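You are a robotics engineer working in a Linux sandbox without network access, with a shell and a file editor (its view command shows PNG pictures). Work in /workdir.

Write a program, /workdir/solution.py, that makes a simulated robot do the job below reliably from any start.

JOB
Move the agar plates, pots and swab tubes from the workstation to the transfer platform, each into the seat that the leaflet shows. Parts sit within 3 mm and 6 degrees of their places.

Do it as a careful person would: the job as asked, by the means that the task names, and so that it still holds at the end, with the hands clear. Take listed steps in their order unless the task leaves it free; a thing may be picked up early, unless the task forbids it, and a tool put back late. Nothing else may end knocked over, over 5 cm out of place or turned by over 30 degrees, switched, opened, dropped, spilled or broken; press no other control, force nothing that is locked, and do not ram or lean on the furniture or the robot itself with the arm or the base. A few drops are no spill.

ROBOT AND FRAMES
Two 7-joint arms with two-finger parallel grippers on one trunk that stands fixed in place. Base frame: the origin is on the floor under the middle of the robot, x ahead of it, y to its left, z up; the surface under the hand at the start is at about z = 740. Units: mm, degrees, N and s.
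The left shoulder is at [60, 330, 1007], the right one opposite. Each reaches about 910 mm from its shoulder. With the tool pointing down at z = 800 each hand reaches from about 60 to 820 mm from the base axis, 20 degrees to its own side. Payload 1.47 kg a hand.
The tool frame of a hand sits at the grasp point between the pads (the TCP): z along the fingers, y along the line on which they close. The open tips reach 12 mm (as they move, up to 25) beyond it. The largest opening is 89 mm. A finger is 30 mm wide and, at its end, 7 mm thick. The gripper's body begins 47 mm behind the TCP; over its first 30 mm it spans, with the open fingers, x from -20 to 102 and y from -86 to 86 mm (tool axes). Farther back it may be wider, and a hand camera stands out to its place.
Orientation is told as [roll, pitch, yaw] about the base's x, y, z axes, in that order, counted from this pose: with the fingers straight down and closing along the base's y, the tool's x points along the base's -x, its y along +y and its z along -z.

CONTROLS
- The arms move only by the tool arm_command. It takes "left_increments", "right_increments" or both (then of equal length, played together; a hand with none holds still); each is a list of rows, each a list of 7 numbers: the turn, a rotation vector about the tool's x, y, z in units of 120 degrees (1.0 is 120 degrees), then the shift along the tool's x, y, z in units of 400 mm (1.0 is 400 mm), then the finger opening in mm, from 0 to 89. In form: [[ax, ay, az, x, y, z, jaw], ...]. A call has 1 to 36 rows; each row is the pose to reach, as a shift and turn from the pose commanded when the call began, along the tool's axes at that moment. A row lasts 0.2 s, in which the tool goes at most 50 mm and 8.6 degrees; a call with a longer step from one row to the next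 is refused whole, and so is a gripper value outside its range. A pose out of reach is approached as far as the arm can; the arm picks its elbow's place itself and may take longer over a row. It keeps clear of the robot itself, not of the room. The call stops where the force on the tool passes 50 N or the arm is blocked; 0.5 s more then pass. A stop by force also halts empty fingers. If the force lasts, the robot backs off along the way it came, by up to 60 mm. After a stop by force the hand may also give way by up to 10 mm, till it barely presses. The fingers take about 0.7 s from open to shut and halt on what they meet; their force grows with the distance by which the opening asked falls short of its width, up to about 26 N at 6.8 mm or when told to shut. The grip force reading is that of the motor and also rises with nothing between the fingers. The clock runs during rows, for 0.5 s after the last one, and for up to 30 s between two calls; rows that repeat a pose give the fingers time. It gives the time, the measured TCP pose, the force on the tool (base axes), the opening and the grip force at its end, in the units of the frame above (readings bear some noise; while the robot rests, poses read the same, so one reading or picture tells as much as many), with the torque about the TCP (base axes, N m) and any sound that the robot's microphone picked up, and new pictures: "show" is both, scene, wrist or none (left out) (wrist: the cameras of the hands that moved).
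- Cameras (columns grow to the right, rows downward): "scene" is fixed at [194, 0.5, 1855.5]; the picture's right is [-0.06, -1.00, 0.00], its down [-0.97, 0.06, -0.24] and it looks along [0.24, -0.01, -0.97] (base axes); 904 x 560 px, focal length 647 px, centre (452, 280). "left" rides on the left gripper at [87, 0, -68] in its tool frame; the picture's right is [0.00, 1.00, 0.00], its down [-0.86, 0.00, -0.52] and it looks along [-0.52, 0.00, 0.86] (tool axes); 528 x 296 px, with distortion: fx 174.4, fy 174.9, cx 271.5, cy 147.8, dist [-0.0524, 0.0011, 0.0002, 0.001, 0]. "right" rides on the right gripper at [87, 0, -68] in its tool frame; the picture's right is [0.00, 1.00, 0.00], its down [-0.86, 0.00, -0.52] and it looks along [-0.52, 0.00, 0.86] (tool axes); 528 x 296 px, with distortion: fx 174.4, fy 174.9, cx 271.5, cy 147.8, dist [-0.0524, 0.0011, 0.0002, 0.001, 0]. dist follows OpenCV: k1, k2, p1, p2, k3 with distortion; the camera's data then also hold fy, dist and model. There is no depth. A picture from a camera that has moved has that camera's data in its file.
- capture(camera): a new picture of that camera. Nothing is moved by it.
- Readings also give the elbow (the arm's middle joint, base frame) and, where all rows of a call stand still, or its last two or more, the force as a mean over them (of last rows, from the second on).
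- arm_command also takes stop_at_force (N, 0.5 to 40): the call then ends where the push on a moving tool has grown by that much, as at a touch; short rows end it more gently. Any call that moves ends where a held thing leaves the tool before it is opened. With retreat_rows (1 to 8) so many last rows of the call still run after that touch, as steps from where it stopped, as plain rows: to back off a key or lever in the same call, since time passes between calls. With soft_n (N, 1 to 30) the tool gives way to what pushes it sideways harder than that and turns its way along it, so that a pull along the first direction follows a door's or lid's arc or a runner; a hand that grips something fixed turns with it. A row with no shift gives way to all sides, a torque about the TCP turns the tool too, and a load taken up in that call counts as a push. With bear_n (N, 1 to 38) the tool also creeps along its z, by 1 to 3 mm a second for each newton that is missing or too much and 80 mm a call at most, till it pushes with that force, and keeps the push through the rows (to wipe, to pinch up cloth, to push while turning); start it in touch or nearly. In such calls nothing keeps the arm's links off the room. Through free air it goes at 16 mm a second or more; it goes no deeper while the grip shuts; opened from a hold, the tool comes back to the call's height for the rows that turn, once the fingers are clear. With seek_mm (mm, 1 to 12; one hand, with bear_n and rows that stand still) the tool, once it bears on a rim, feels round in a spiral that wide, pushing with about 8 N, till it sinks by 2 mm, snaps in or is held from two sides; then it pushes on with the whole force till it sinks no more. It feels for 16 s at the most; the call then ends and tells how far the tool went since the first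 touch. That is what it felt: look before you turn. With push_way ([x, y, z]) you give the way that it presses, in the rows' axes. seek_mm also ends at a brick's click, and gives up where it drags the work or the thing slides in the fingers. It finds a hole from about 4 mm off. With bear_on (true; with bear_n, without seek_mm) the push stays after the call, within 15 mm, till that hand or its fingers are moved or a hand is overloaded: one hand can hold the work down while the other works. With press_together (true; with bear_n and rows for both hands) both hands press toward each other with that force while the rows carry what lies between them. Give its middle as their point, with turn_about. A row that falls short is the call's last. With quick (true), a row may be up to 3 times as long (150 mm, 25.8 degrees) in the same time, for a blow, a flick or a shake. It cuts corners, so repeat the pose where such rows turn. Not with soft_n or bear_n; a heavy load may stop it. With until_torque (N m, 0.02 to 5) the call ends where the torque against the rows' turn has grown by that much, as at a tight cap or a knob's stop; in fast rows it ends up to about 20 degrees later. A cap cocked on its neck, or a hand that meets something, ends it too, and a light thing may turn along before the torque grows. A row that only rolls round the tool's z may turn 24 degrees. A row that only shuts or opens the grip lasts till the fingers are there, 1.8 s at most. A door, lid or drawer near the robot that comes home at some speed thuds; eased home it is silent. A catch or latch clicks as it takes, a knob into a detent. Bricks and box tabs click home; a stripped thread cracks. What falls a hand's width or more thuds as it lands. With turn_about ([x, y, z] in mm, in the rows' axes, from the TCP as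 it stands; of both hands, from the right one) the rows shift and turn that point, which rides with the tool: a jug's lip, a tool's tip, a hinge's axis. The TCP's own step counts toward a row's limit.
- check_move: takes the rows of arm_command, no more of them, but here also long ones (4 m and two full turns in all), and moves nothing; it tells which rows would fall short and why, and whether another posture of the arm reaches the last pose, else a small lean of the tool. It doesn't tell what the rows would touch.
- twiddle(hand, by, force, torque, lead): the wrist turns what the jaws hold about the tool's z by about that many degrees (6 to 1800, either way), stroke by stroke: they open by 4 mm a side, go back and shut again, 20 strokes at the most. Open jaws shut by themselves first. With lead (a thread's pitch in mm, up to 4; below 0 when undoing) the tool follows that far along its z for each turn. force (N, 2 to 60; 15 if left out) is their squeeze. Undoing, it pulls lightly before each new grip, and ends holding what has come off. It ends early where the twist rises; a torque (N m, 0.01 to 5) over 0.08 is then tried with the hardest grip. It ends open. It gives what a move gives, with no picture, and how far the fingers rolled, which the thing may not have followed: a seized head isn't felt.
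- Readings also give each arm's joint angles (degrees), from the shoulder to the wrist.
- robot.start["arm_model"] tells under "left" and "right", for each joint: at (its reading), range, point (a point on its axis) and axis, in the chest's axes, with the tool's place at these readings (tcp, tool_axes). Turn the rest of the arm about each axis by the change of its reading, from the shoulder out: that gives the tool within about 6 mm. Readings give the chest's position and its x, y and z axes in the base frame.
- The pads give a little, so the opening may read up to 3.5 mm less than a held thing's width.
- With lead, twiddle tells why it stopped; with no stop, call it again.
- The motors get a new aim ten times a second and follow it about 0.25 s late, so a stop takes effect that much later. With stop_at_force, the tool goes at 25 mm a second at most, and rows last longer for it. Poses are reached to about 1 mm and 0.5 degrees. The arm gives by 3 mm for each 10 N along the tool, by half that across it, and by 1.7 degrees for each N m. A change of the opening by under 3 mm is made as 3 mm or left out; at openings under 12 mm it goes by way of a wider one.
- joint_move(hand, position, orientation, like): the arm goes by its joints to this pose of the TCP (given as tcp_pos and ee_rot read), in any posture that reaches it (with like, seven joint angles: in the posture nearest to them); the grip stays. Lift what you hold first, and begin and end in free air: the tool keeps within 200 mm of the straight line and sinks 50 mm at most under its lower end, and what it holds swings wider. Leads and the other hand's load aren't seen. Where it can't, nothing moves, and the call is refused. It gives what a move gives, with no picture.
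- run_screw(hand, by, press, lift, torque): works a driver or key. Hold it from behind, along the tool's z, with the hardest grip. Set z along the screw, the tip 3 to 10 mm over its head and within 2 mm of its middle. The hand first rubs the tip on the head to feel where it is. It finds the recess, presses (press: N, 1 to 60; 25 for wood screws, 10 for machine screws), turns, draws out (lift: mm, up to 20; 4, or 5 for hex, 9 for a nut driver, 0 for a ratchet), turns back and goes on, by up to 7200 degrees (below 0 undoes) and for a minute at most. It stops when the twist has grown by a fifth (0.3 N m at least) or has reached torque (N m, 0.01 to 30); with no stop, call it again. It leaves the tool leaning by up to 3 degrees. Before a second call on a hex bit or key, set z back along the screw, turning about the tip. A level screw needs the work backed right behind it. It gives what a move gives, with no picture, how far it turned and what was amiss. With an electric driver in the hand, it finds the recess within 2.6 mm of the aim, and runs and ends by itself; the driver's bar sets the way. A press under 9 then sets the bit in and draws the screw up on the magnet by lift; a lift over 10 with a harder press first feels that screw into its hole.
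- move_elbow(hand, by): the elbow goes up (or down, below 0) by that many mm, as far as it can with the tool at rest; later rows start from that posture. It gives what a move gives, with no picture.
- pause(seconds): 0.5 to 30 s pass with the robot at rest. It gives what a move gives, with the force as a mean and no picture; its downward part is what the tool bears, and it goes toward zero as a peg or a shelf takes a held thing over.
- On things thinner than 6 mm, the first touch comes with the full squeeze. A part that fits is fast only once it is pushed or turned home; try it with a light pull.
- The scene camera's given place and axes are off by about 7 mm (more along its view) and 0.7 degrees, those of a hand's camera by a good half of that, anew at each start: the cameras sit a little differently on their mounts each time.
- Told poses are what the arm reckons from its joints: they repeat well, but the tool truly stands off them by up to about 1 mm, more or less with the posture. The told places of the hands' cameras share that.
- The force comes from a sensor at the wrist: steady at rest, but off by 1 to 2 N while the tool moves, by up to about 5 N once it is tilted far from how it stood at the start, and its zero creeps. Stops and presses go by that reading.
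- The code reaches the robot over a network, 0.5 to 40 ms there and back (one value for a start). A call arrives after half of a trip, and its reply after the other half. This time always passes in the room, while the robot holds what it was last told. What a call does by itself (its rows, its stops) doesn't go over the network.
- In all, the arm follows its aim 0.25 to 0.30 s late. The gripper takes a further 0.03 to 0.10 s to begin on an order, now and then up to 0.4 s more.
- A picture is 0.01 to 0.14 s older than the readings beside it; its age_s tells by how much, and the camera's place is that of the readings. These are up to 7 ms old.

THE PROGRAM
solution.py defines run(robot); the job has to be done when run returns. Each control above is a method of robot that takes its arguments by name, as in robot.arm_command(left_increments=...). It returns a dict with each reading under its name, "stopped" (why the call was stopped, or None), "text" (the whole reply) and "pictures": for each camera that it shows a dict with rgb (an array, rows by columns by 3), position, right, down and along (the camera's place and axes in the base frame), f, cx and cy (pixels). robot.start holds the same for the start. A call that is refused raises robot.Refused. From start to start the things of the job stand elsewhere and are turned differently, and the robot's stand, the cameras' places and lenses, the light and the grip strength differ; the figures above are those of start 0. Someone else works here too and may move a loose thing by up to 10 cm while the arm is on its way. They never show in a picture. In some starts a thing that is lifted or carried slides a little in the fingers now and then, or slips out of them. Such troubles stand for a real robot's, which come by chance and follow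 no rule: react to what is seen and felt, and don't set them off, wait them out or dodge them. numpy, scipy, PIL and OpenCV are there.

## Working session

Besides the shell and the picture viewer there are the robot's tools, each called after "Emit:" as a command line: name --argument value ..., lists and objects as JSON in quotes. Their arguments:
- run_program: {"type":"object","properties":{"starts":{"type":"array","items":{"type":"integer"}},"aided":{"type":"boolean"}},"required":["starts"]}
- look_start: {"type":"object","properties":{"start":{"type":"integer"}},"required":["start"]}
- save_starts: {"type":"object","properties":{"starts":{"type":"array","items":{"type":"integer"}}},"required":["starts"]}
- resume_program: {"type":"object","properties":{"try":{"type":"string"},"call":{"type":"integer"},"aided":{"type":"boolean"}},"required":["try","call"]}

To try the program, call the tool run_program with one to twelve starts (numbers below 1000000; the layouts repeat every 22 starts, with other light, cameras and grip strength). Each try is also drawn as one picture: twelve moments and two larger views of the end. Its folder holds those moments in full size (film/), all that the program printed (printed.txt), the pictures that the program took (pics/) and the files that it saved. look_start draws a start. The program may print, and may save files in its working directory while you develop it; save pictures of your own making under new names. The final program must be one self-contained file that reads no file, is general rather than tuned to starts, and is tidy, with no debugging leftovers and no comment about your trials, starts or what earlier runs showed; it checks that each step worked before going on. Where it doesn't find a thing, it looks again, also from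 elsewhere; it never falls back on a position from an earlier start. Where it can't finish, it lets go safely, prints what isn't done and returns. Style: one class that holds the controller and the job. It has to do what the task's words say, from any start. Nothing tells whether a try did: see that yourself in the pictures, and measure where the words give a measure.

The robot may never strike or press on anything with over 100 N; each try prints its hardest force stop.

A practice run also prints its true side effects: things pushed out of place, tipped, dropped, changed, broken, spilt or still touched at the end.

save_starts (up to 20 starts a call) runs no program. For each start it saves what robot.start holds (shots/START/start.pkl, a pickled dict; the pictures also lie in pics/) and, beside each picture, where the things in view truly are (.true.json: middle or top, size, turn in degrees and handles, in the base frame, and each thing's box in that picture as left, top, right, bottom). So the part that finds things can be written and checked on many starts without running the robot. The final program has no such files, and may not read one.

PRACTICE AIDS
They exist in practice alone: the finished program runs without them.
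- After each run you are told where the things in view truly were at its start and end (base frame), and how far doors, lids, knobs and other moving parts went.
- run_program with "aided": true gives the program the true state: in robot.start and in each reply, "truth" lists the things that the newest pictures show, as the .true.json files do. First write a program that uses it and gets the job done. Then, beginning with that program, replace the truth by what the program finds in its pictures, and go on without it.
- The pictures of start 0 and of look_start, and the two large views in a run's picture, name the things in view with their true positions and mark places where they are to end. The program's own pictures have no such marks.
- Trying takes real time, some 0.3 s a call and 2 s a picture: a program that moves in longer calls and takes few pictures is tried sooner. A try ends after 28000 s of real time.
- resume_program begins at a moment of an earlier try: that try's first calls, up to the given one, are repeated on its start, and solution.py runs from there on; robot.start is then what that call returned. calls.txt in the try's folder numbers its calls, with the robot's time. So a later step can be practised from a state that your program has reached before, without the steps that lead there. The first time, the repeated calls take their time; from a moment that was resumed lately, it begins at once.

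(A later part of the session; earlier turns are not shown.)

View /workdir/v/m.png

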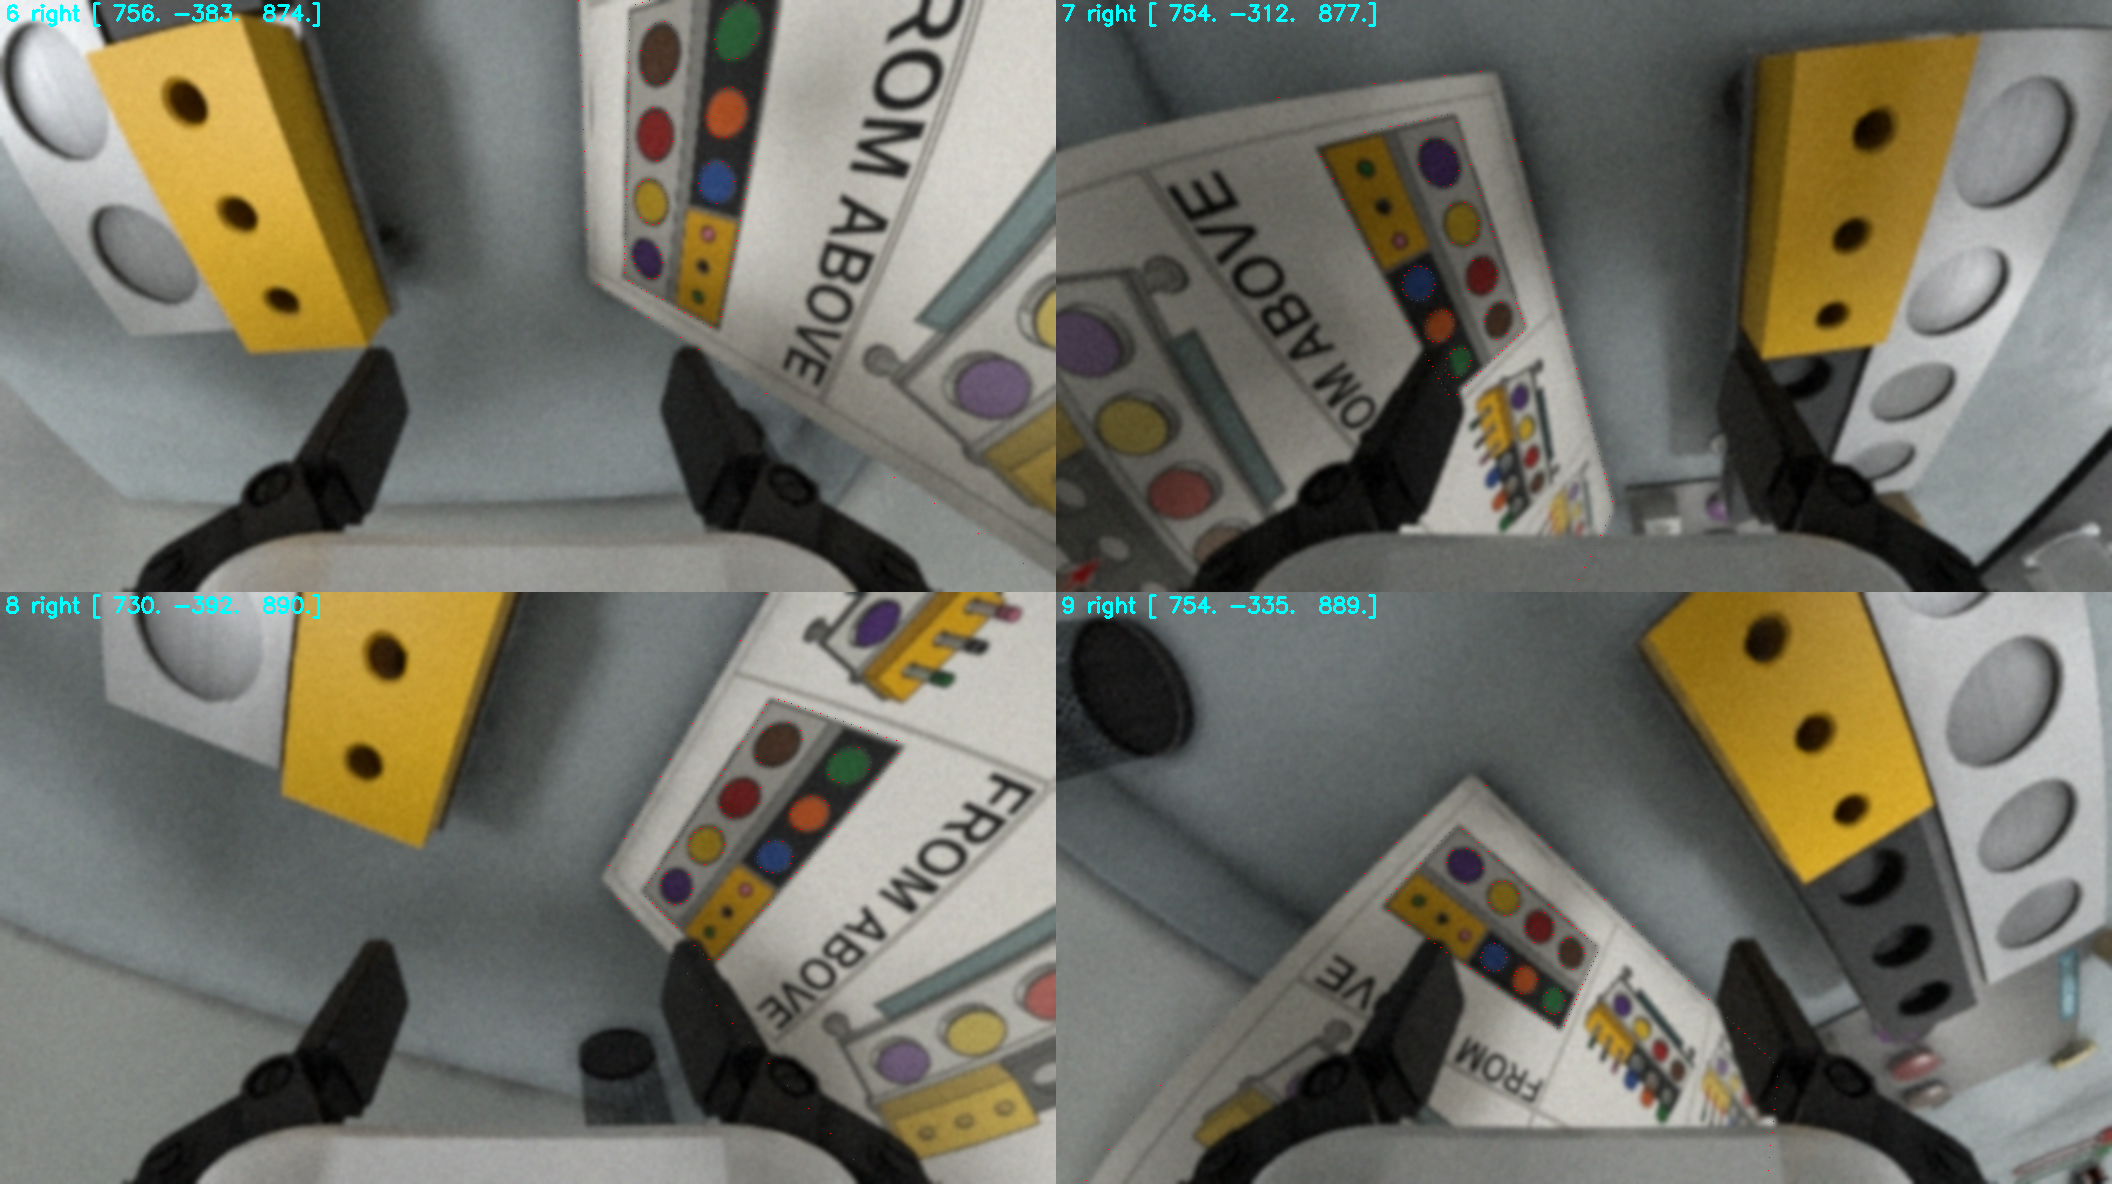

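```bash
cd /workdir; ls; ls dev; ls runs | tail -30; wc -l src/cell.py
```

```text
dev
pics
runs
shots
solution.py
src
start0
v
__pycache__
base.py
can.py
cell_v1.py
cfg.json
col.pkl
col.py
col2.py
colstat.py
cover.py
dbg.py
devrun.py
ed.py
ev1.py
exp1.py
exp2.py
exp3.py
fitpart.py
fitplat.py
fk.py
kin.py
leaf.py
mont.py
off.py
rep.sh
sh.py
t1.py
t10.py
t11.py
t12.py
t13.py
t2.py
t3.py
t4.py
t5.py
t6.py
t7.py
t8.py
t9.py
truth.py
vis.py
wrap.sh
013_start0
014_start0
015_start0
016_start0
017_start1
017_start2
018_start26
018_start28
019_start44
019_start47
019_start49
019_start51
019_start52
019_start53
019_start54
019_start55
019_start56
019_start57
020_start45
020_start46
020_start48
020_start50
020_start58
020_start59
020_start60
020_start61
020_start62
020_start63
020_start64
020_start65
1672 src/cell.py
```

```bash
cd /workdir; sed -n 1,420p src/cell.py
```

```text
"""Load the transfer platform with agar plates, pots and swab tubes as its leaflet shows.

Both hand cameras are calibrated on the platform, the seats are read from the leaflet's plan, and
the parts are found by their colours. Each part is then taken with a grasp that is checked against
a model of the room, lowered into its seat by feel and checked by sight. A part that one arm cannot
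seat in one go is first set down where the other can take it. Units: mm, degrees and N.
"""
from itertools import permutations, product
from types import SimpleNamespace as Record

import cv2
import numpy as np
from scipy.spatial.transform import Rotation

HANDS = ("right", "left")
UP = np.array([0.0, 0.0, 1.0])
TOOL_DOWN = np.diag([-1.0, 1.0, -1.0])
WIDE_OPEN = 89.0

# The platform. Its frame lies on the table under the middle of the plate row, x toward its back.
FLOOR = 52.0
DECK = ((-45, 120), (-165, 165), (0, FLOOR))
PLATE_ROW = ((-44, 40.2), (-163.7, 163.7), (FLOOR, 56))
POT_BLOCK = ((56, 118.4), (-32.2, 162), (FLOOR, 66))
TUBE_BLOCK = ((56, 118.4), (-162.8, -34), (FLOOR, 79.8))
SIDE_WALL = ((-600, 600), (-900, -440), (0, 900))

# The parts, measured from their feet, in the order of the leaflet's steps. The mark is the coloured
# cylinder (radius, from, to) and the filling is another with its colour. Grips are (height, width)
# with the usual one first, the sprawl is how far from under its mark a leaning part may touch, the
# slope is that of a lying one, and the seats run from left to right.
KINDS = (
    Record(name="agar plate", radius=28.5, height=16.0, mark=(26.0, 11.0, 11.6), filling=None,
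           sprawl=27.0, slope=0.0, grips=((12, 57),), lean=25, bore=28.3, depth=4.0,
           colours=("brown", "red", "yellow", "purple"),
           seats=((0, 117), (0, 39), (0, -39), (0, -117))),
    Record(name="pot", radius=21.0, height=71.0, mark=(20.9, 56.8, 70.6),
           filling=("tan", (16.5, 2.0, 34.0)), sprawl=36.0, slope=4.0,
           grips=((64, 42), (36, 37), (12, 37)), lean=45, bore=18.4, depth=14.0,
           colours=("green", "orange", "blue"), seats=((87, 126), (87, 63), (87, 0))),
    Record(name="swab tube", radius=7.5, height=85.0, mark=(7.3, 66.0, 85.0),
           filling=("straw", (4.7, 3.0, 26.0)), sprawl=7.0, slope=1.0,
           grips=((76, 15), (42, 13), (14, 13)), lean=62, bore=7.0, depth=27.8,
           colours=("pink", "black", "green"), seats=((87, -55), (87, -95), (87, -135))),
)
PLATE, POT, TUBE = KINDS

# Colours as shares of the table's brightness, with the range of their saturation.
COLOURS = {
    "brown": ((0.54, 0.43, 0.38), 0.10, 0.36), "red": ((0.72, 0.35, 0.34), 0.22, 1),
    "yellow": ((1.17, 1.05, 0.53), 0.25, 0.66), "purple": ((0.73, 0.50, 0.79), 0.15, 1),
    "green": ((0.38, 0.84, 0.50), 0.15, 1), "orange": ((1.30, 0.68, 0.34), 0.36, 1),
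    "blue": ((0.38, 0.62, 1.11), 0.25, 1), "pink": ((1.28, 0.76, 0.98), 0.12, 1),
    "black": ((0.30, 0.30, 0.30), 0, 0.3), "amber": ((1.30, 1.01, 0.17), 0.6, 1),
    "tan": ((0.90, 0.72, 0.46), 0.1, 0.6), "straw": ((0.94, 0.94, 0.87), 0, 0.25),
}
# How far a hue may stray: little, unless nothing else on the bench is near it.
LEEWAY = dict.fromkeys(COLOURS, 12) | {"green": 35, "blue": 22, "purple": 22, "pink": 20}
# A plate's frosted underside is less saturated than this.
PALE = {"brown": 0.15, "red": 0.35, "yellow": 0.39, "purple": 0.23}
TABLE_TINT = np.array([0.96, 1.02, 1.02])

# The leaflet leans back from its lower edge and bears the platform's plan to scale.
SHEET_SIZE, SHEET_LEAN = (420.0, 305.0), 29.3
PLAN_SCALE, PLAN_ORIGIN = 0.373, (133.2, 55.0)

# The workstation, in the frame of its tube rack.
MAT = ((-251, 34), (-80, 190), (0, 6))
RACK = ((-18, 18), (-66, 66), (0, 32))
RACK_PITCH = 45.0
SWAB_BOX_HEIGHT = 80.0

# Where parts are looked for, and where one may be set down on its way.
BENCH = ((180, 1050), (-750, 650))
STAGING = tuple(product(range(350, 531, 30), range(-240, 151, 30)))

# A plate that lies upside down is turned by this angle and let go with its foot this high.
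FLIP, FLIP_HEIGHT = 112.0, 47.0

# How far the upper arm may roll before the elbow is brought back on top, clear of the side wall.
MOST_SWIVEL = 18.0
MOVES_PER_PART = 12
ROUNDS = 3

ANGLES = np.linspace(0, 2 * np.pi, 32, endpoint=False)
RING = np.column_stack([np.cos(ANGLES), np.sin(ANGLES), 0 * ANGLES])
SPHERE = np.vstack([Rotation.from_euler("yz", [tilt, turn], degrees=True).apply(UP)
                    for tilt in range(5, 180, 5)
                    for turn in np.arange(0, 360, 5 / np.sin(np.radians(tilt)))])
ZOOM = 2


class Setback(Exception):
    """A step did not work out; the job goes on from what is seen next."""


class Refusal(Setback):
    """The robot refused a move."""


class Loader:
    """The controller and the job."""

    def __init__(self, robot):
        self.robot = robot
        self.state = robot.start
        self.jaw = dict.fromkeys(HANDS, WIDE_OPEN)
        self.mount = {hand: np.zeros(6) for hand in HANDS}
        self.arms = {hand: self.arm_geometry(hand) for hand in HANDS}
        self.white = {hand: self.table_white(robot.start["pictures"][hand]) for hand in HANDS}
        self.table = 740.0
        self.platform = self.leaflet = self.rack = self.swab_box = None
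        self.parts = []
        self.load = None
        self.parked = set()
        self.seater = "right"
        self.overview = []

    # ---------------------------------------------------------------- geometry

    @staticmethod
    def unit(vector):
        return vector / (np.linalg.norm(vector, axis=-1, keepdims=True) + 1e-12)

    @staticmethod
    def turn(axes, angles):
        return Rotation.from_euler(axes, angles, degrees=True).as_matrix()

    @staticmethod
    def angle(a, b, about=None):
        """The angle between directions; it has a sign if the axis that it turns about is given."""
        cross = np.cross(a, b)
        sine = np.linalg.norm(cross, axis=-1) if about is None else (cross * about).sum(-1)
        return np.degrees(np.arctan2(sine, (a * b).sum(-1)))

    def attitude(self, lean, heading):
        """Tool axes with a level closing line; a positive lean lifts the camera's side."""
        return self.turn("yz", [lean, heading]) @ TOOL_DOWN

    @staticmethod
    def frame_along(axis):
        """The least rotation that takes the vertical onto the axis."""
        x, y, z = axis
        k = 1 / (1 + z)
        return np.array([[1 - k * x * x, -k * x * y, x], [-k * x * y, 1 - k * y * y, y], [-x, -y, z]])

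    def placed(self, place, points):
        """Base coordinates of points given in the frame (x, y, z, yaw) of a fixture."""
        return np.asarray(points, float) @ self.turn("z", place[3]).T + place[:3]

    def within(self, place, points):
        return (np.asarray(points, float) - place[:3]) @ self.turn("z", place[3])

    def cylinder(self, foot, axis, radius, heights):
        ring = RING @ self.frame_along(axis if axis[2] >= 0 else -axis).T * radius
        return np.vstack([foot + axis * height + ring for height in heights])

    @staticmethod
    def on_sheet(right, up):
        """Points of the leaflet's face in the leaflet's frame."""
        right, up = np.broadcast_arrays(right, up)
        lean = np.radians(SHEET_LEAN)
        return np.stack([up * np.sin(lean), -right, up * np.cos(lean)], -1)

    def on_plan(self, points):
        """Where the leaflet draws points of the platform."""
        points = np.asarray(points, float)
        return self.on_sheet(PLAN_ORIGIN[0] - PLAN_SCALE * points[..., 1],
                             PLAN_ORIGIN[1] + PLAN_SCALE * points[..., 0])

    @staticmethod
    def solve(misfit, start, prior, spread, scale, noise, rounds):
        """Robust least squares with a Gaussian prior; a spread of zero holds a value fixed."""
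        x, spread = np.array(start, float), np.asarray(spread, float)
        free = np.flatnonzero(spread)
        for _ in range(rounds):
            errors = misfit(x)
            slope = np.column_stack([(misfit(x + 0.01 * np.eye(len(x))[i]) - errors) / 0.01
                                     for i in free])
            weighted = slope.T / (1 + (errors / scale) ** 2) / noise ** 2
            stiffness = spread[free] ** -2.0
            x[free] -= np.linalg.solve(weighted @ slope + np.diag(stiffness),
                                       weighted @ errors + stiffness * (x - prior)[free])
        return x

    # ---------------------------------------------------------------- the robot and the room

    def arm_geometry(self, hand):
        model = self.robot.start["arm_model"][hand]
        points, axes = np.array(model["point"]), np.array(model["axis"])
        shoulder, elbow, wrist = points[[1, 3, 5]]
        to_tool, along = model["tcp"] - wrist, np.array(model["tool_axes"])[2]
        crook, bend = self.angle(np.array([elbow - shoulder, wrist - elbow]), axes[[2, 4]])
        return Record(shoulder=shoulder + self.robot.start["chest position"],
                      upper=np.linalg.norm(elbow - shoulder), fore=np.linalg.norm(wrist - elbow),
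                      crook=min(crook, 180 - crook), bend=np.radians(min(bend, 180 - bend)),
                      tool=abs(to_tool @ along), offset=np.linalg.norm(np.cross(to_tool, along)))

    def posture(self, hand, places, axes):
        """The elbow-up postures for many tool poses, and whether the arm can take them."""
        arm, along = self.arms[hand], axes[:, :, 2]
        hub = places - arm.tool * along - arm.shoulder
        hinge = np.cross(UP, self.unit(hub * [1, 1, 0]))
        for _ in range(10):
            hinge = self.unit(hinge - along * (hinge * along).sum(1, keepdims=True))
            crank = np.cross(along, hinge)
            wrist = hub - arm.offset * crank
            span = np.linalg.norm(wrist, axis=1)
            out = self.unit(wrist * [1, 1, 0])
            side = np.cross(UP, out)
            cosine = (arm.fore ** 2 + span ** 2 - arm.upper ** 2) / (2 * arm.fore * span)
            slope = (np.arcsin(wrist[:, 2] / span) - np.arccos(np.clip(cosine, -1, 1)))[:, None]
            forearm = out * np.cos(slope - arm.bend) + UP * np.sin(slope - arm.bend)
            cross = np.cross(forearm, along)
            cross *= np.where((cross * side).sum(1, keepdims=True) < 0, -1, 1)
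            hinge = hinge + self.unit(cross + 0.03 * side)
        hinge = self.unit(hinge)
        slack = arm.upper + arm.fore - span
        elbow = wrist - arm.fore * (out * np.cos(slope) + UP * np.sin(slope))
        pitch = self.angle(UP, elbow, side) - arm.crook
        twist, roll = self.angle(side, hinge, forearm), self.angle(crank, axes[:, :, 0], along)
        flex, sense = self.angle(forearm, along, hinge), 1 if hand == "right" else -1
        joints = np.column_stack([sense * np.degrees(np.arctan2(out[:, 1], out[:, 0])), pitch,
                                  0 * pitch, self.angle(UP, forearm, side) % 360 - pitch,
                                  sense * twist, flex, sense * roll])
        bent = (np.cross(forearm, along) * side).sum(1) > 0.1
        return Record(wrist=wrist + arm.shoulder, elbow=elbow + arm.shoulder, forearm=forearm,
                      hinge=hinge, slack=slack, twist=abs(twist), flex=flex, joints=joints,
                      ok=(slack > 2.5) & (span > 190) & (abs(roll) < 163) & (abs(twist) < 75) & bent)

    @staticmethod
    def fingertip(width):
        """How far the fingertips reach beyond the TCP at this opening."""
        return np.sqrt(55.0 ** 2 - (width / 2 - 9) ** 2) - 29.4

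    def hand_pieces(self, width):
        """Points on the convex pieces of the hand, in tool axes; the finger blades come first."""
        tip, gap = self.fingertip(width), width / 2
        finger = [((-15, 15, gap, gap + 7, tip), (-15, 15, gap, gap + 11, tip - 36)),
                  ((-15, 15, gap, gap + 15, tip - 36), (-13, 13, gap + 3, gap + 41, tip - 60)),
                  ((-13, 13, gap + 3, gap + 41, tip - 66), (-12, 12, 20, 58, -97))]
        body = [((-20, 20, -50, 50, -47), (-38, 38, -44, 44, -150)),
                ((76, 104, -15, 15, -58), (76, 112, -15, 15, -100)),
                ((76, 90, -6, 6, -82), (32, 46, -6, 6, -122)),
                ((-64, -36, -25, 25, -78), (-64, -36, -25, 25, -120))]
        pieces = []
        for (near, far), signs in [(f, (1, -1)) for f in finger] + [(b, (1,)) for b in body]:
            near, far = np.array(near, float), np.array(far, float)
            sizes = (far[1] - far[0], far[3] - far[2], near[4] - far[4])
            a, b, c = np.meshgrid(*[np.linspace(0, 1, int(size / 14) + 2) for size in sizes])
            skin = (a % 1 == 0) | (b % 1 == 0) | (c == 0)
            a, b, ends = a[skin], b[skin], near + (far - near) * c[skin, None]
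            points = np.column_stack([ends[:, 0] + (ends[:, 1] - ends[:, 0]) * a,
                                      ends[:, 2] + (ends[:, 3] - ends[:, 2]) * b, ends[:, 4]])
            pieces += [points * [1, sign, 1] for sign in signs]
        return pieces

    def hand_balls(self, width, load=None):
        """The hand, with what it holds, as centres in tool axes and radii."""
        pieces = self.hand_pieces(width)
        radii = [np.full(len(piece), 0.0 if i < 2 else 3.0) for i, piece in enumerate(pieces)]
        pieces.append(np.outer([-165, -195, -225, -255], UP))
        radii.append(np.full(4, 48.0))
        if load:
            kind = load.part.kind
            heights = np.linspace(0, kind.height, int(kind.height / 20) + 2)
            pieces.append(np.vstack([self.cylinder(load.foot, load.axis, radius, heights)[::3]
                                     for radius in (kind.radius, kind.radius / 2)]))
            radii.append(np.zeros(len(pieces[-1])))
        return np.vstack(pieces), np.concatenate(radii)

    def block(self, place, spans):
        spans = np.array(spans, float)
        return Record(centre=self.placed(place, spans.mean(1)), axes=self.turn("z", place[3]),
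                      half=np.ptp(spans, axis=1) / 2, round=False, top=place[2] + spans[2, 1])

    def solid(self, part):
        kind = part.kind
        centre = part.foot + part.axis * kind.height / 2
        rise = kind.height / 2 * abs(part.axis[2]) + kind.radius * np.hypot(*part.axis[:2])
        return Record(centre=centre, axes=self.frame_along(part.axis), round=True,
                      half=np.array([kind.radius, kind.height / 2]), top=centre[2] + rise)

    def obstacles(self, but=(), other_hand=None):
        """All known solids except the given parts, and the other arm if its hand's place is given."""
        solids = [self.block(np.array([0, 0, self.table, 0]), ((0, 2000), (-2000, 2000), (-99, 0)))]
        if self.platform is not None:
            solids += [self.block(self.platform, spans)
                       for spans in (DECK, PLATE_ROW, POT_BLOCK, TUBE_BLOCK, SIDE_WALL)]
        if self.rack is not None:
            solids += [self.block(self.rack, spans) for spans in (MAT, RACK)]
        if self.swab_box:
            solids.append(self.swab_box)
        if self.leaflet is not None:
            width, length = SHEET_SIZE
            middle, top = self.placed(self.leaflet, self.on_sheet(0, np.array([0.5, 1]) * length))
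            axes = self.turn("yz", [SHEET_LEAN, self.leaflet[3]])
            solids.append(Record(centre=middle, axes=axes, round=False, top=top[2],
                                 half=np.array([4, width / 2 + 2, length / 2 + 2])))
            solids.append(self.block(self.leaflet, ((105, 195), (-width / 2, width / 2), (0, 170))))
        solids += [self.solid(part) for part in self.parts if part.foot is not None
                   and part.name not in but and not (self.load and part is self.load.part)]
        if other_hand is not None:
            solids.append(Record(centre=other_hand + 150 * UP, axes=np.eye(3), round=True,
                                 half=np.array([115, 180]), top=other_hand[2] + 330))
        return solids

    @staticmethod
    def distance(solid, points):
        local = (points - solid.centre) @ solid.axes
        if solid.round:
            local = np.column_stack([np.hypot(local[:, 0], local[:, 1]), local[:, 2]])
        excess = np.abs(local) - solid.half
        return np.linalg.norm(np.maximum(excess, 0), axis=1) + np.minimum(excess.max(1), 0)

    def clearance(self, hand, places, axes, balls, solids, enough=30.0):
        """The least gap between the arm and the solids over these poses; -99 if out of reach."""
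        arm = self.posture(hand, places, axes)
        if not arm.ok.all():
            return -99.0
        links = [arm.elbow, arm.wrist + 45 * arm.hinge, arm.wrist - 45 * arm.hinge,
                 (arm.wrist + places - 170 * axes[:, :, 2]) / 2]
        links += [arm.wrist - back * arm.forearm for back in (70, 130, 190, 250)]
        points = np.vstack([(balls[0] @ axes.transpose(0, 2, 1) + places[:, None]).reshape(-1, 3),
                            *links])
        radii = np.concatenate([np.tile(balls[1], len(places)),
                                np.repeat([110, 50, 50, 48, 60, 60, 60, 60], len(places))])
        lowest, gap = points[:, 2] - radii, enough
        for solid in solids:
            near = lowest < solid.top + gap
            if near.any():
                gap = min(gap, (self.distance(solid, points[near]) - radii[near]).min())
        return gap

    # ---------------------------------------------------------------- motion

    def pose(self, hand):
        return (np.array(self.state[hand + "_tcp_pos"]),
                self.turn("xyz", self.state[hand + "_ee_rot"]) @ TOOL_DOWN)

    @staticmethod
    def other(hand):
        return HANDS[hand == "right"]

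    def parking(self, hand):
        return self.arms[hand].shoulder + [230, 60 if hand == "left" else -60, -20]

    def bearing(self, hand, place):
        offset = place - self.arms[hand].shoulder
        return np.degrees(np.arctan2(offset[1], offset[0]))

    def polar(self, hand, place, axes):
        """Bearing, radius and height about the shoulder; roll, lean and heading off the bearing."""
        roll, lean, heading = Rotation.from_matrix(axes @ TOOL_DOWN).as_euler("xyz", degrees=True)
        bearing = self.bearing(hand, place)
        radius = np.linalg.norm((place - self.arms[hand].shoulder)[:2])
        return np.array([bearing, radius, place[2], roll, lean, (heading - bearing) % 360])

    def polar_now(self, hand):
        """As polar, with the heading on the side of the last joint's stop where that joint is."""
        now = self.polar(hand, *self.pose(hand))
        by_joint = 180 + self.state[hand + "_joint angles"][6] * (1 if hand == "left" else -1)
        now[5] += 360 * round((by_joint - now[5]) / 360)
        return now

    def sweep(self, hand, corners, share=1.0):
        """Poses a share of a row apart on a path that runs straight in polar terms."""
        rows = []
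        for a, b in zip(corners, corners[1:]):
            change = b - a
            length = np.linalg.norm([np.radians(change[0]) * max(a[1], b[1]), *change[1:3]])
            spin = np.hypot(abs(change[0] + change[5]) + abs(change[3]), change[4])
            count = int(np.ceil(max(length / 42, spin / 7.8, 1e-3) / share))
            rows += [a + change * (i + 1) / count for i in range(count)]
        bearing, radius, height, roll, lean, heading = np.array(rows).T
        x, y, _ = self.arms[hand].shoulder
        places = np.column_stack([x + radius * np.cos(np.radians(bearing)),
                                  y + radius * np.sin(np.radians(bearing)), height])
        angles = np.column_stack([roll, lean, bearing + heading])
        return places, self.turn("xyz", angles) @ TOOL_DOWN

    def route(self, hand, start, goal, balls, solids, loaded):
        """The lowest clear way up, across and down between two polar poses, or None."""
        def gap(*corners):
            return self.clearance(hand, *self.sweep(hand, [corners[0], *corners], 0.5), balls, solids)

        def drop(corner):
            axes = self.sweep(hand, [corner, corner])[1][0]
            return -((balls[0] @ axes.T)[:, 2] - balls[1]).min()

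        def above(end, height, margin):
            least = min(gap(end), margin) - 2
            for inward, aside, extra in product((0, 40, 100, 200), (0, 3, -3), (0, 20)):
                corner = end + [aside, -inward, max(height - end[2], 0) + extra, 0, 0, 0]
                corner[5] = np.clip(corner[5], 22, 338)
                if gap(corner) > margin and gap(end, corner) > least:
                    return corner
            return None

        if gap(goal) < 0:
            return None
        unknown = not self.parts or any(part.foot is None for part in self.parts)
        lowest = self.table + max(drop(start), drop(goal)) + (
            160 if unknown else 35 if loaded else 90)
        # Between places at the back, a load goes round by the front, where the table is open.
        ends = self.sweep(hand, [start, start, goal])[0][[0, -1]]
        at_back = loaded and self.within(self.platform, ends)[:, 0].min() > PLATE_ROW[0][1]
        for margin, plumb, rise in product((24, 12), (False, True), (0, 20, 45, 75, 120, 200)):
            a, b = (above(end, lowest + rise, margin) for end in (start, goal))
            if a is None or b is None:
                continue
            for radius in (380, 430, 480, np.inf) if at_back else (np.inf, 480):
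                inner = np.array([a, b])
                inner[:, 1] = np.minimum(inner[:, 1], radius)
                inner[:, 3:5] *= not plumb
                corners = [a, b] if np.array_equal(inner, [a, b]) else [a, *inner, b]
                if gap(*corners) > margin:
                    return [start, *corners, goal]
        return None
```

```bash
cd /workdir; sed -n 420,820p src/cell.py
```

```text
    def rows(self, hand, origin, places, axes):
        turns = Rotation.from_matrix(origin[1].T @ axes).as_rotvec(degrees=True) / 120
        shifts = (places - origin[0]) @ origin[1] / 400
        return np.column_stack([turns, shifts, np.full(len(places), self.jaw[hand])]).tolist()

    def play(self, hand, places, axes, settle=0, **options):
        """Run through the poses. Tells whether the call was stopped."""
        index = np.r_[:len(places), [len(places) - 1] * settle].astype(int)
        origin = self.pose(hand)
        self.parked.discard(hand)
        for piece in np.array_split(index, -(-len(index) // 36)):
            rows = self.rows(hand, origin, places[piece], axes[piece])
            self.command(self.robot.arm_command, **{hand + "_increments": rows}, **options)
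            if self.state["stopped"]:
                return True
            origin = places[piece[-1]], axes[piece[-1]]
        return False

    def command(self, control, **arguments):
        """Call a control. A refusal is a setback, and so is a lost load."""
        try:
            self.state = control(**arguments)
        except self.robot.Refused as refusal:
            raise Refusal(f"a move was refused ({refusal})") from refusal
        load = self.load
        if load and (self.state[load.hand + "_width"] < load.width - 6
                     or "left the tool" in (self.state["stopped"] or "")):
            self.load, load.part.dropped = None, True
            self.lose(load.part, self.pose(load.hand)[0])
            raise Setback(f"the {load.part.name} slipped out of the fingers")

    def slide(self, hand, place, axes=None, step=40.0, **options):
        """Go straight to a pose. Tells whether the call was stopped."""
        start, start_axes = self.pose(hand)
        turn = Rotation.from_matrix(start_axes.T @ (start_axes if axes is None else axes))
        count = int(np.ceil(max(np.linalg.norm(place - start) / step,
                                np.degrees(turn.magnitude()) / 7.8, 1e-3)))
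        shares = np.arange(1, count + 1)[:, None] / count
        return self.play(hand, start + (place - start) * shares,
                         start_axes @ Rotation.from_rotvec(turn.as_rotvec() * shares).as_matrix(),
                         **options)

    def lower(self, hand, place, axes, force=4.0):
        """Come over the place, then sink to it until something is felt. Tells whether it was."""
        start = self.pose(hand)[0]
        offset = np.linalg.norm((place - start)[:2])
        if offset > 2.5:
            self.slide(hand, np.r_[place[:2], start[2]], axes)
            start = self.pose(hand)[0]
        count = max(2, int(np.ceil(abs(start[2] - place[2]) / 4)))
        places = np.tile(place, (count, 1))
        places[:, 2] = np.linspace(start[2], place[2], count + 1)[1:]
        return self.play(hand, places, np.tile(axes, (count, 1, 1)), stop_at_force=force)

    def set_jaw(self, hand, width):
        self.jaw[hand] = float(np.clip(width, 0, WIDE_OPEN))
        self.slide(hand, self.pose(hand)[0], settle=2)

    def straighten(self, hand):
        """Bring an elbow that has swivelled back on top, while the tool stays in its pose."""
        place, axes = self.pose(hand)
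        arm = self.posture(hand, place[None], axes[None])
        if abs(self.state[hand + "_joint angles"][2]) > MOST_SWIVEL:
            try:
                self.command(self.robot.joint_move, hand=hand, position=place.tolist(),
                             orientation=self.state[hand + "_ee_rot"], like=arm.joints[0].tolist())
            except Refusal:
                return

    def glide(self, hand, corners):
        """Follow a path through free air, in stages between which the elbow is seen to."""
        places, axes = self.sweep(hand, corners)
        for stage in np.array_split(np.arange(len(places)), -(-len(places) // 12)):
            if self.play(hand, places[stage], axes[stage]):
                raise Setback(f"the {hand} hand was held up")
            self.straighten(hand)

    def reach(self, hand, place, axes, width=None):
        """Go up, across and down to a pose."""
        self.straighten(hand)
        widest = max(self.state[hand + "_width"], width or 0)
        corners = self.route(hand, self.polar_now(hand), self.polar(hand, place, axes),
                             self.hand_balls(widest, self.load),
                             self.obstacles(other_hand=self.pose(self.other(hand))[0]), self.load)
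        if corners is None:
            raise Setback(f"the {hand} hand finds no clear way")
        if corners[1][2] > corners[0][2] + 1 and (width or self.load):
            self.glide(hand, corners[:2])
            corners[:2] = [self.polar_now(hand)]
        if width:
            self.jaw[hand] = min(width, WIDE_OPEN)
        self.glide(hand, corners)
        if np.linalg.norm(self.pose(hand)[0] - place) > 8:
            raise Setback(f"the {hand} hand did not get where it should")

    def park(self, hand):
        if hand not in self.parked:
            place, heading = self.parking(hand), 90 if self.polar_now(hand)[5] < 180 else 270
            self.reach(hand, place, self.attitude(0, self.bearing(hand, place) + heading))
            self.parked.add(hand)

    def travel(self, hand, place, axes, width=None):
        """Go to a pose in free air, with the other arm out of the way."""
        self.park(self.other(hand))
        self.reach(hand, place, axes, width)

    # ---------------------------------------------------------------- pictures

    def camera(self, view, mount=None):
        """The camera's true place and axes: those that were told, corrected for its mount."""
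        if mount is None:
            return view.camera
        return (view.place + view.axes @ mount[:3],
                view.axes @ Rotation.from_rotvec(mount[3:], degrees=True).as_matrix())

    def project(self, view, points, mount=None):
        """Pixels of points; those well outside the field of view land outside the picture."""
        place, axes = self.camera(view, mount)
        local = (points - place) @ axes
        depth = np.maximum(local[..., 2], 1e-3)
        x, y = local[..., 0] / depth, local[..., 1] / depth
        shrink = np.minimum(1, 2.4 / np.maximum(np.hypot(x, y), 1e-9))
        x, y = x * shrink, y * shrink
        k1, k2, p1, p2, k3 = view.dist
        r2 = x * x + y * y
        gain = 1 + r2 * (k1 + r2 * (k2 + r2 * k3))
        bent = np.stack([x * gain + 2 * p1 * x * y + p2 * (r2 + 2 * x * x),
                         y * gain + 2 * p2 * x * y + p1 * (r2 + 2 * y * y)], -1)
        return bent * view.lens[[0, 1], [0, 1]] + view.lens[:2, 2]

    def rays(self, view, pixels):
        flat = cv2.undistortPoints(np.array(pixels, float).reshape(-1, 1, 2), view.lens, view.dist)
        return self.unit(np.insert(flat[:, 0], 2, 1, axis=1) @ view.camera[1].T)

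    def at_height(self, view, pixels, height):
        place, rays = view.camera[0], self.rays(view, pixels)
        return place + rays * (height - place[2]) / np.minimum(rays[:, 2:], -0.02)

    @staticmethod
    def sample(image, pixels):
        flat = pixels.reshape(-1, pixels.shape[-2], 2).astype(np.float32)
        values = cv2.remap(image, flat, None, cv2.INTER_LINEAR, borderMode=cv2.BORDER_REPLICATE)
        return values.reshape(pixels.shape[:-1] + image.shape[2:])

    def shown(self, view, pixels):
        """Which pixels lie in the picture and clear of the hand."""
        return self.sample(view.free, pixels) > 0.99

    def as_view(self, picture, hand=None):
        axes = np.column_stack([picture["right"], picture["down"], picture["along"]])
        lens = np.array([[picture["f"], 0, picture["cx"]],
                         [0, picture.get("fy", picture["f"]), picture["cy"]], [0, 0, 1]])
        place, axes = np.array(picture["position"], float), Rotation.from_matrix(axes).as_matrix()
        return Record(hand=hand, place=place, axes=axes, camera=(place, axes), lens=lens,
                      dist=np.array(picture.get("dist", np.zeros(5)), float))

    def table_white(self, picture):
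        """The camera's reading for a neutral grey as bright as the table in front of the robot."""
        grid = np.array(list(product(range(300, 480, 12), range(-300, 450, 12), [740])), float)
        x, y = self.project(self.as_view(picture), grid).round().astype(int).T
        height, width = picture["rgb"].shape[:2]
        inside = (x >= 0) & (x < width) & (y >= 0) & (y < 0.55 * height)
        return np.median(picture["rgb"][y[inside], x[inside]], axis=0) / TABLE_TINT

    def look(self, hand):
        picture = self.robot.capture(camera=hand)["pictures"][hand]
        view = self.as_view(picture, hand)
        view.image = cv2.GaussianBlur((picture["rgb"] / self.white[hand]).astype(np.float32),
                                      (0, 0), 0.6)
        view.tool, view.width = self.pose(hand), self.state[hand + "_width"]
        self.prepare(view)
        return view

    def prepare(self, view):
        """Apply the camera's mount to a view and mask the hand in it."""
        hidden = np.zeros(view.image.shape[:2], np.uint8)
        place, axes = view.camera = self.camera(view, self.mount[view.hand])
        for piece in self.hand_pieces(view.width)[:7]:
            points = piece @ view.tool[1].T + view.tool[0]
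            pixels = self.project(view, points[(points - place) @ axes[:, 2] > 12])
            cv2.fillConvexPoly(hidden, cv2.convexHull(pixels.round().astype(np.int32)), 1)
        hidden[[0, -1]] = hidden[:, [0, -1]] = 1
        size = 5 if self.mount[view.hand].any() else 15
        view.free = 1 - cv2.dilate(hidden, np.ones((size, size))).astype(np.float32)
        view.blobs, view.tints = {}, {}

    @staticmethod
    def chroma(rgb):
        """Hue and strength of colours as complex numbers."""
        rgb = np.asarray(rgb)
        red, green, blue = rgb[..., 0], rgb[..., 1], rgb[..., 2]
        return red - (green + blue) / 2 + 0.866j * (green - blue)

    def saturation(self, rgb):
        return np.abs(self.chroma(rgb)) / (rgb.max(-1) + 0.04)

    def tint(self, view, colour):
        """How strongly each pixel shows a colour; other hues count as none of it."""
        if colour not in view.tints:
            usual, _, most = COLOURS[colour]
            if colour == "black":
                strength = 0.15 * np.maximum(1 - view.image.max(2), 0)
            else:
                turned = self.chroma(view.image) / self.chroma(usual) * abs(self.chroma(usual))
                stray = np.degrees(np.arctan2(np.abs(turned.imag) - 0.01, turned.real))
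                strength = (np.maximum(turned.real, 0) * np.clip(2 - 2 * stray / LEEWAY[colour], 0, 1)
                            * (self.saturation(view.image) < most))
            view.tints[colour] = strength.astype(np.float32)
        return view.tints[colour]

    def blobs(self, view, colour, faint=False):
        """The patches of one colour, each with how far it extends in every direction."""
        if (colour, faint) in view.blobs:
            return view.blobs[colour, faint]
        rgb, least, most = COLOURS[colour]
        least *= 0.4 if faint else 1
        value, saturation, free = view.image.max(2), self.saturation(view.image), view.free.copy()
        if colour == "black":
            closed = cv2.morphologyEx(np.minimum(value, 0.7), cv2.MORPH_CLOSE, np.ones((41, 41)))
            score, floor = (closed - value) / (closed + 0.04) * free, 0.25
        else:
            score, floor = self.tint(view, colour), max(0.025, 0.35 * least)
            alike = np.abs(np.angle(self.chroma(view.image) / self.chroma(rgb))) < 0.5
            rival = (alike & (saturation > most)).astype(np.uint8)
            free[cv2.dilate(cv2.erode(rival, np.ones((2, 2))), np.ones((7, 7))) > 0] = 0
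        score = cv2.GaussianBlur(score.astype(np.float32), (0, 0), 0.5)
        crest = np.maximum(0.5 * cv2.dilate(score, np.ones((5, 5))), floor)
        fine = cv2.resize(score - crest, None, fx=ZOOM, fy=ZOOM, interpolation=cv2.INTER_LINEAR)
        mask = (fine > 0) & (cv2.resize(free, None, fx=ZOOM, fy=ZOOM) > 0.5)
        mask = cv2.morphologyEx(mask.astype(np.uint8), cv2.MORPH_OPEN, np.ones((3, 3)))
        inner = cv2.erode(free, np.ones((3, 3)))
        found = []
        for contour in cv2.findContours(mask, cv2.RETR_EXTERNAL, cv2.CHAIN_APPROX_NONE)[0]:
            area = cv2.contourArea(contour) / ZOOM ** 2
            if area < 10:
                continue
            outline = (contour[:, 0] + 0.5) / ZOOM - 0.5
            along = outline @ RING[:, :2].T
            tips = outline[along.argmax(0)]
            middle = (outline.min(0) + outline.max(0)) / 2
            core = middle + (tips - middle) * np.array([0.25, 0.5, 0.75])[:, None, None]
            if (not least <= np.percentile(self.sample(saturation, core), 70) <= most
                    or colour == "black" and np.median(self.sample(value, core)) > 0.47):
                continue
            valid = self.sample(inner, tips) > 0.99
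            if valid.mean() > 0.3:
                found.append(Record(view=view, outline=outline, middle=middle, area=area, valid=valid,
                                    whole=valid.mean(), extent=along.max(0) + 0.25 / ZOOM))
        view.blobs[colour, faint] = found
        return found

    def extent(self, view, points, mount=None):
        return (self.project(view, points, mount) @ RING[:, :2].T).max(0)

    @staticmethod
    def compare(blob, expected):
        """How far a blob is shifted from expected extents, how much larger, and how far off in all."""
        design = np.column_stack([RING[:, :2], np.ones(len(RING))])[blob.valid]
        gaps = (blob.extent - expected)[blob.valid]
        *shift, growth = np.linalg.solve(design.T @ design + np.diag([0.01, 0.01, 2]), design.T @ gaps)
        return np.array(shift), growth, np.abs(gaps - design[:, :2] @ shift).mean()

    def hidden(self, view, points, solids):
        """Which points lie behind one of the solids."""
        sight = view.camera[0] - points
        steps = np.arange(6, min(400, np.linalg.norm(sight, axis=1).min()), 5)
        probes = (points[:, None] + self.unit(sight)[:, None] * steps[:, None]).reshape(-1, 3)
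        blocked = np.zeros(len(probes), bool)
        for solid in solids:
            low = probes[:, 2] < solid.top + 1
            blocked[low] |= self.distance(solid, probes[low]) < 1.5
        return blocked.reshape(len(points), -1).any(1)

    def look_at(self, hand, target, distance, lean, heading):
        """A picture with the tool aimed at the target, or from as near as the arm gets; or None.

        The heading counts from the direction in which the arm stretches.
        """
        self.park(self.other(hand))
        axes = self.attitude(lean, self.bearing(hand, target) + heading)
        inward = self.unit((self.arms[hand].shoulder - target) * [1, 1, 0])
        balls = self.hand_balls(WIDE_OPEN)
        solids = self.obstacles(other_hand=self.parking(self.other(hand)))
        for back, rise in product(range(0, 401, 25), (0, 40)):
            place = target - distance * axes[:, 2] + back * inward + rise * UP
            if (self.posture(hand, place[None], axes[None]).slack[0] > 15
                    and self.clearance(hand, place[None], axes[None], balls, solids) > 18):
                try:
                    self.reach(hand, place, axes, WIDE_OPEN)
                except Setback:
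                    return None
                return self.look(hand)
        return None

    def looks(self, hand, lookouts):
        return [view for view in (self.look_at(hand, *where) for where in lookouts) if view]

    # ---------------------------------------------------------------- platform and leaflet

    @staticmethod
    def polygon(corners, spacing):
        """Points along the sides of a polygon, and the directions of the sides there."""
        corners = np.array(corners, float)
        points, tangents = [], []
        for a, b in zip(corners, np.roll(corners, -1, axis=0)):
            length = np.linalg.norm(b - a)
            shares = np.linspace(0, 1, int(length / spacing) + 3)[1:-1, None]
            points.append(a + (b - a) * shares)
            tangents.append(np.tile((b - a) / length, (len(shares), 1)))
        return np.vstack(points), np.vstack(tangents)

    def platform_outline(self):
        curves = [self.polygon([(x0, y0, z), (x0, y1, z), (x1, y1, z), (x1, y0, z)], 6)
                  for (x0, x1), (y0, y1), (_, z) in (PLATE_ROW, POT_BLOCK, TUBE_BLOCK)]
        curves += [(RING * kind.bore + [x, y, FLOOR + kind.depth], np.cross(UP, RING))
                   for kind in KINDS for x, y in kind.seats]
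        return [np.vstack(column) for column in zip(*curves)]

    def plan_outline(self):
        (x0, x1), (y0, y1), _ = DECK
        rings = [RING * kind.radius + [x, y, 0] for kind in (PLATE, POT) for x, y in kind.seats]
        curves = [self.polygon(self.on_plan(ring[::2]), 99) for ring in rings]
        curves.append(self.polygon(self.on_plan([(x0, y0), (x0, y1), (x1, y1), (x1, y0)]), 4))
        half, length = SHEET_SIZE[0] / 2, SHEET_SIZE[1]
        curves.append(self.polygon(self.on_sheet(np.array([-half, half, half, -half]),
                                                 np.array([3, 3, length, length])), 12))
        return [np.vstack(column) for column in zip(*curves)]

    def edges(self, view, pixels, normals, reach, colour=None):
        """The strongest edges within reach of pixels along their normals, and which have one.

        With a colour, only edges count at which that colour ends.
        """
        steps = np.arange(-reach - 2, reach + 2.01, 0.25)
        probes = pixels[:, None] + normals[:, None] * steps[:, None]
        profile, steps = self.sample(view.image, probes), steps[8:-8]
        fall = profile[:, 4:-12] - profile[:, 12:-4]
        slope, least = np.linalg.norm(fall, axis=2), 0.08
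        if colour:
            tint = self.sample(self.tint(view, colour), probes)
            ends = np.clip(3 * (tint[:, :-16] - tint[:, 16:]) / (tint[:, :-16] + 0.02) - 0.5, 0, 1)
            slope = ends * (0.1 * slope if colour == "black" else np.abs(self.chroma(fall)))
            least = 0.016
        best = (slope * np.exp(-0.5 * (steps / reach) ** 2)).argmax(1)
        found = pixels + normals * steps[best, None]
        good = ((best > 0) & (best < len(steps) - 1) & (slope.max(1) > least)
                & self.shown(view, pixels) & self.shown(view, found))
        return good, found[good], normals[good]

    def across(self, view, points, tangents, mount=None):
        """The pixels of points on curves, and the normals of the curves there."""
        pixels = self.project(view, points, mount)
        along = self.unit(self.project(view, points + tangents, mount) - pixels)
        return pixels, along[:, ::-1] * [1, -1]

    def align(self, views, outline, start, prior, spread, reaches):
        """Fit a fixture's place (4 values) and the camera's mount (6) to the edges in the views.

        Gives those values and the number of edge points that agree with them.
        """
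        x = np.array(start, float)
        for reach in reaches:
            points, tangents = self.placed(x, outline[0]), outline[1] @ self.turn("z", x[3]).T
            matches = [self.edges(view, *self.across(view, points, tangents, x[4:]), reach)
                       for view in views]

            def misfit(trial):
                moved = self.placed(trial, outline[0])
                return np.concatenate([
                    ((self.project(view, moved[good], trial[4:]) - found) * normals).sum(1)
                    for view, (good, found, normals) in zip(views, matches)])

            x = self.solve(misfit, x, prior, spread, reach / 4, 1.5, 3)
        return x, int((np.abs(misfit(x)) < 0.6).sum())

    def spot_platform(self, view):
        """The platform's rough place from its amber block and what lies beside it, or None."""
        spans = np.array(TUBE_BLOCK, float)
        corners, middle = np.array(list(product(*spans))), spans.mean(1)
        dark = [(87, y, POT_BLOCK[2][1]) for y in (-25, 32, 95)]
        light = [(x, y, PLATE_ROW[2][1]) for x in (-30, 30) for y in (-78, 0, 78)]
        options = []
        for blob, yaw in product(self.blobs(view, "amber"), range(-180, 180, 6)):
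            if blob.whole < 0.55 or blob.area < 300:
                continue
            centre = self.at_height(view, blob.middle, self.table + middle[2])[0]
            place = np.r_[centre - self.turn("z", yaw) @ middle, yaw]
            expected = self.extent(view, self.placed(place, corners))
            shift, _, misfit = self.compare(blob, expected)
            place[:3] += self.at_height(view, blob.middle + shift, centre[2])[0] - centre
            pixels = self.project(view, self.placed(place, dark + light))
            values, shown = self.sample(view.image, pixels).mean(1), self.shown(view, pixels)
            expected_dark = np.arange(len(values)) < len(dark)
            agree = np.where(expected_dark, values < 0.55, (values > 0.6) & (values < 1.45))
            if (misfit < 0.16 * expected.mean() and shown[expected_dark].any() and shown.mean() > 0.5
                    and agree[shown].mean() > 0.85):
                options.append((misfit / expected.mean(), place))
        return min(options, key=lambda option: option[0])[1] if options else None

    def calibrate(self, hand, views, settled):
```

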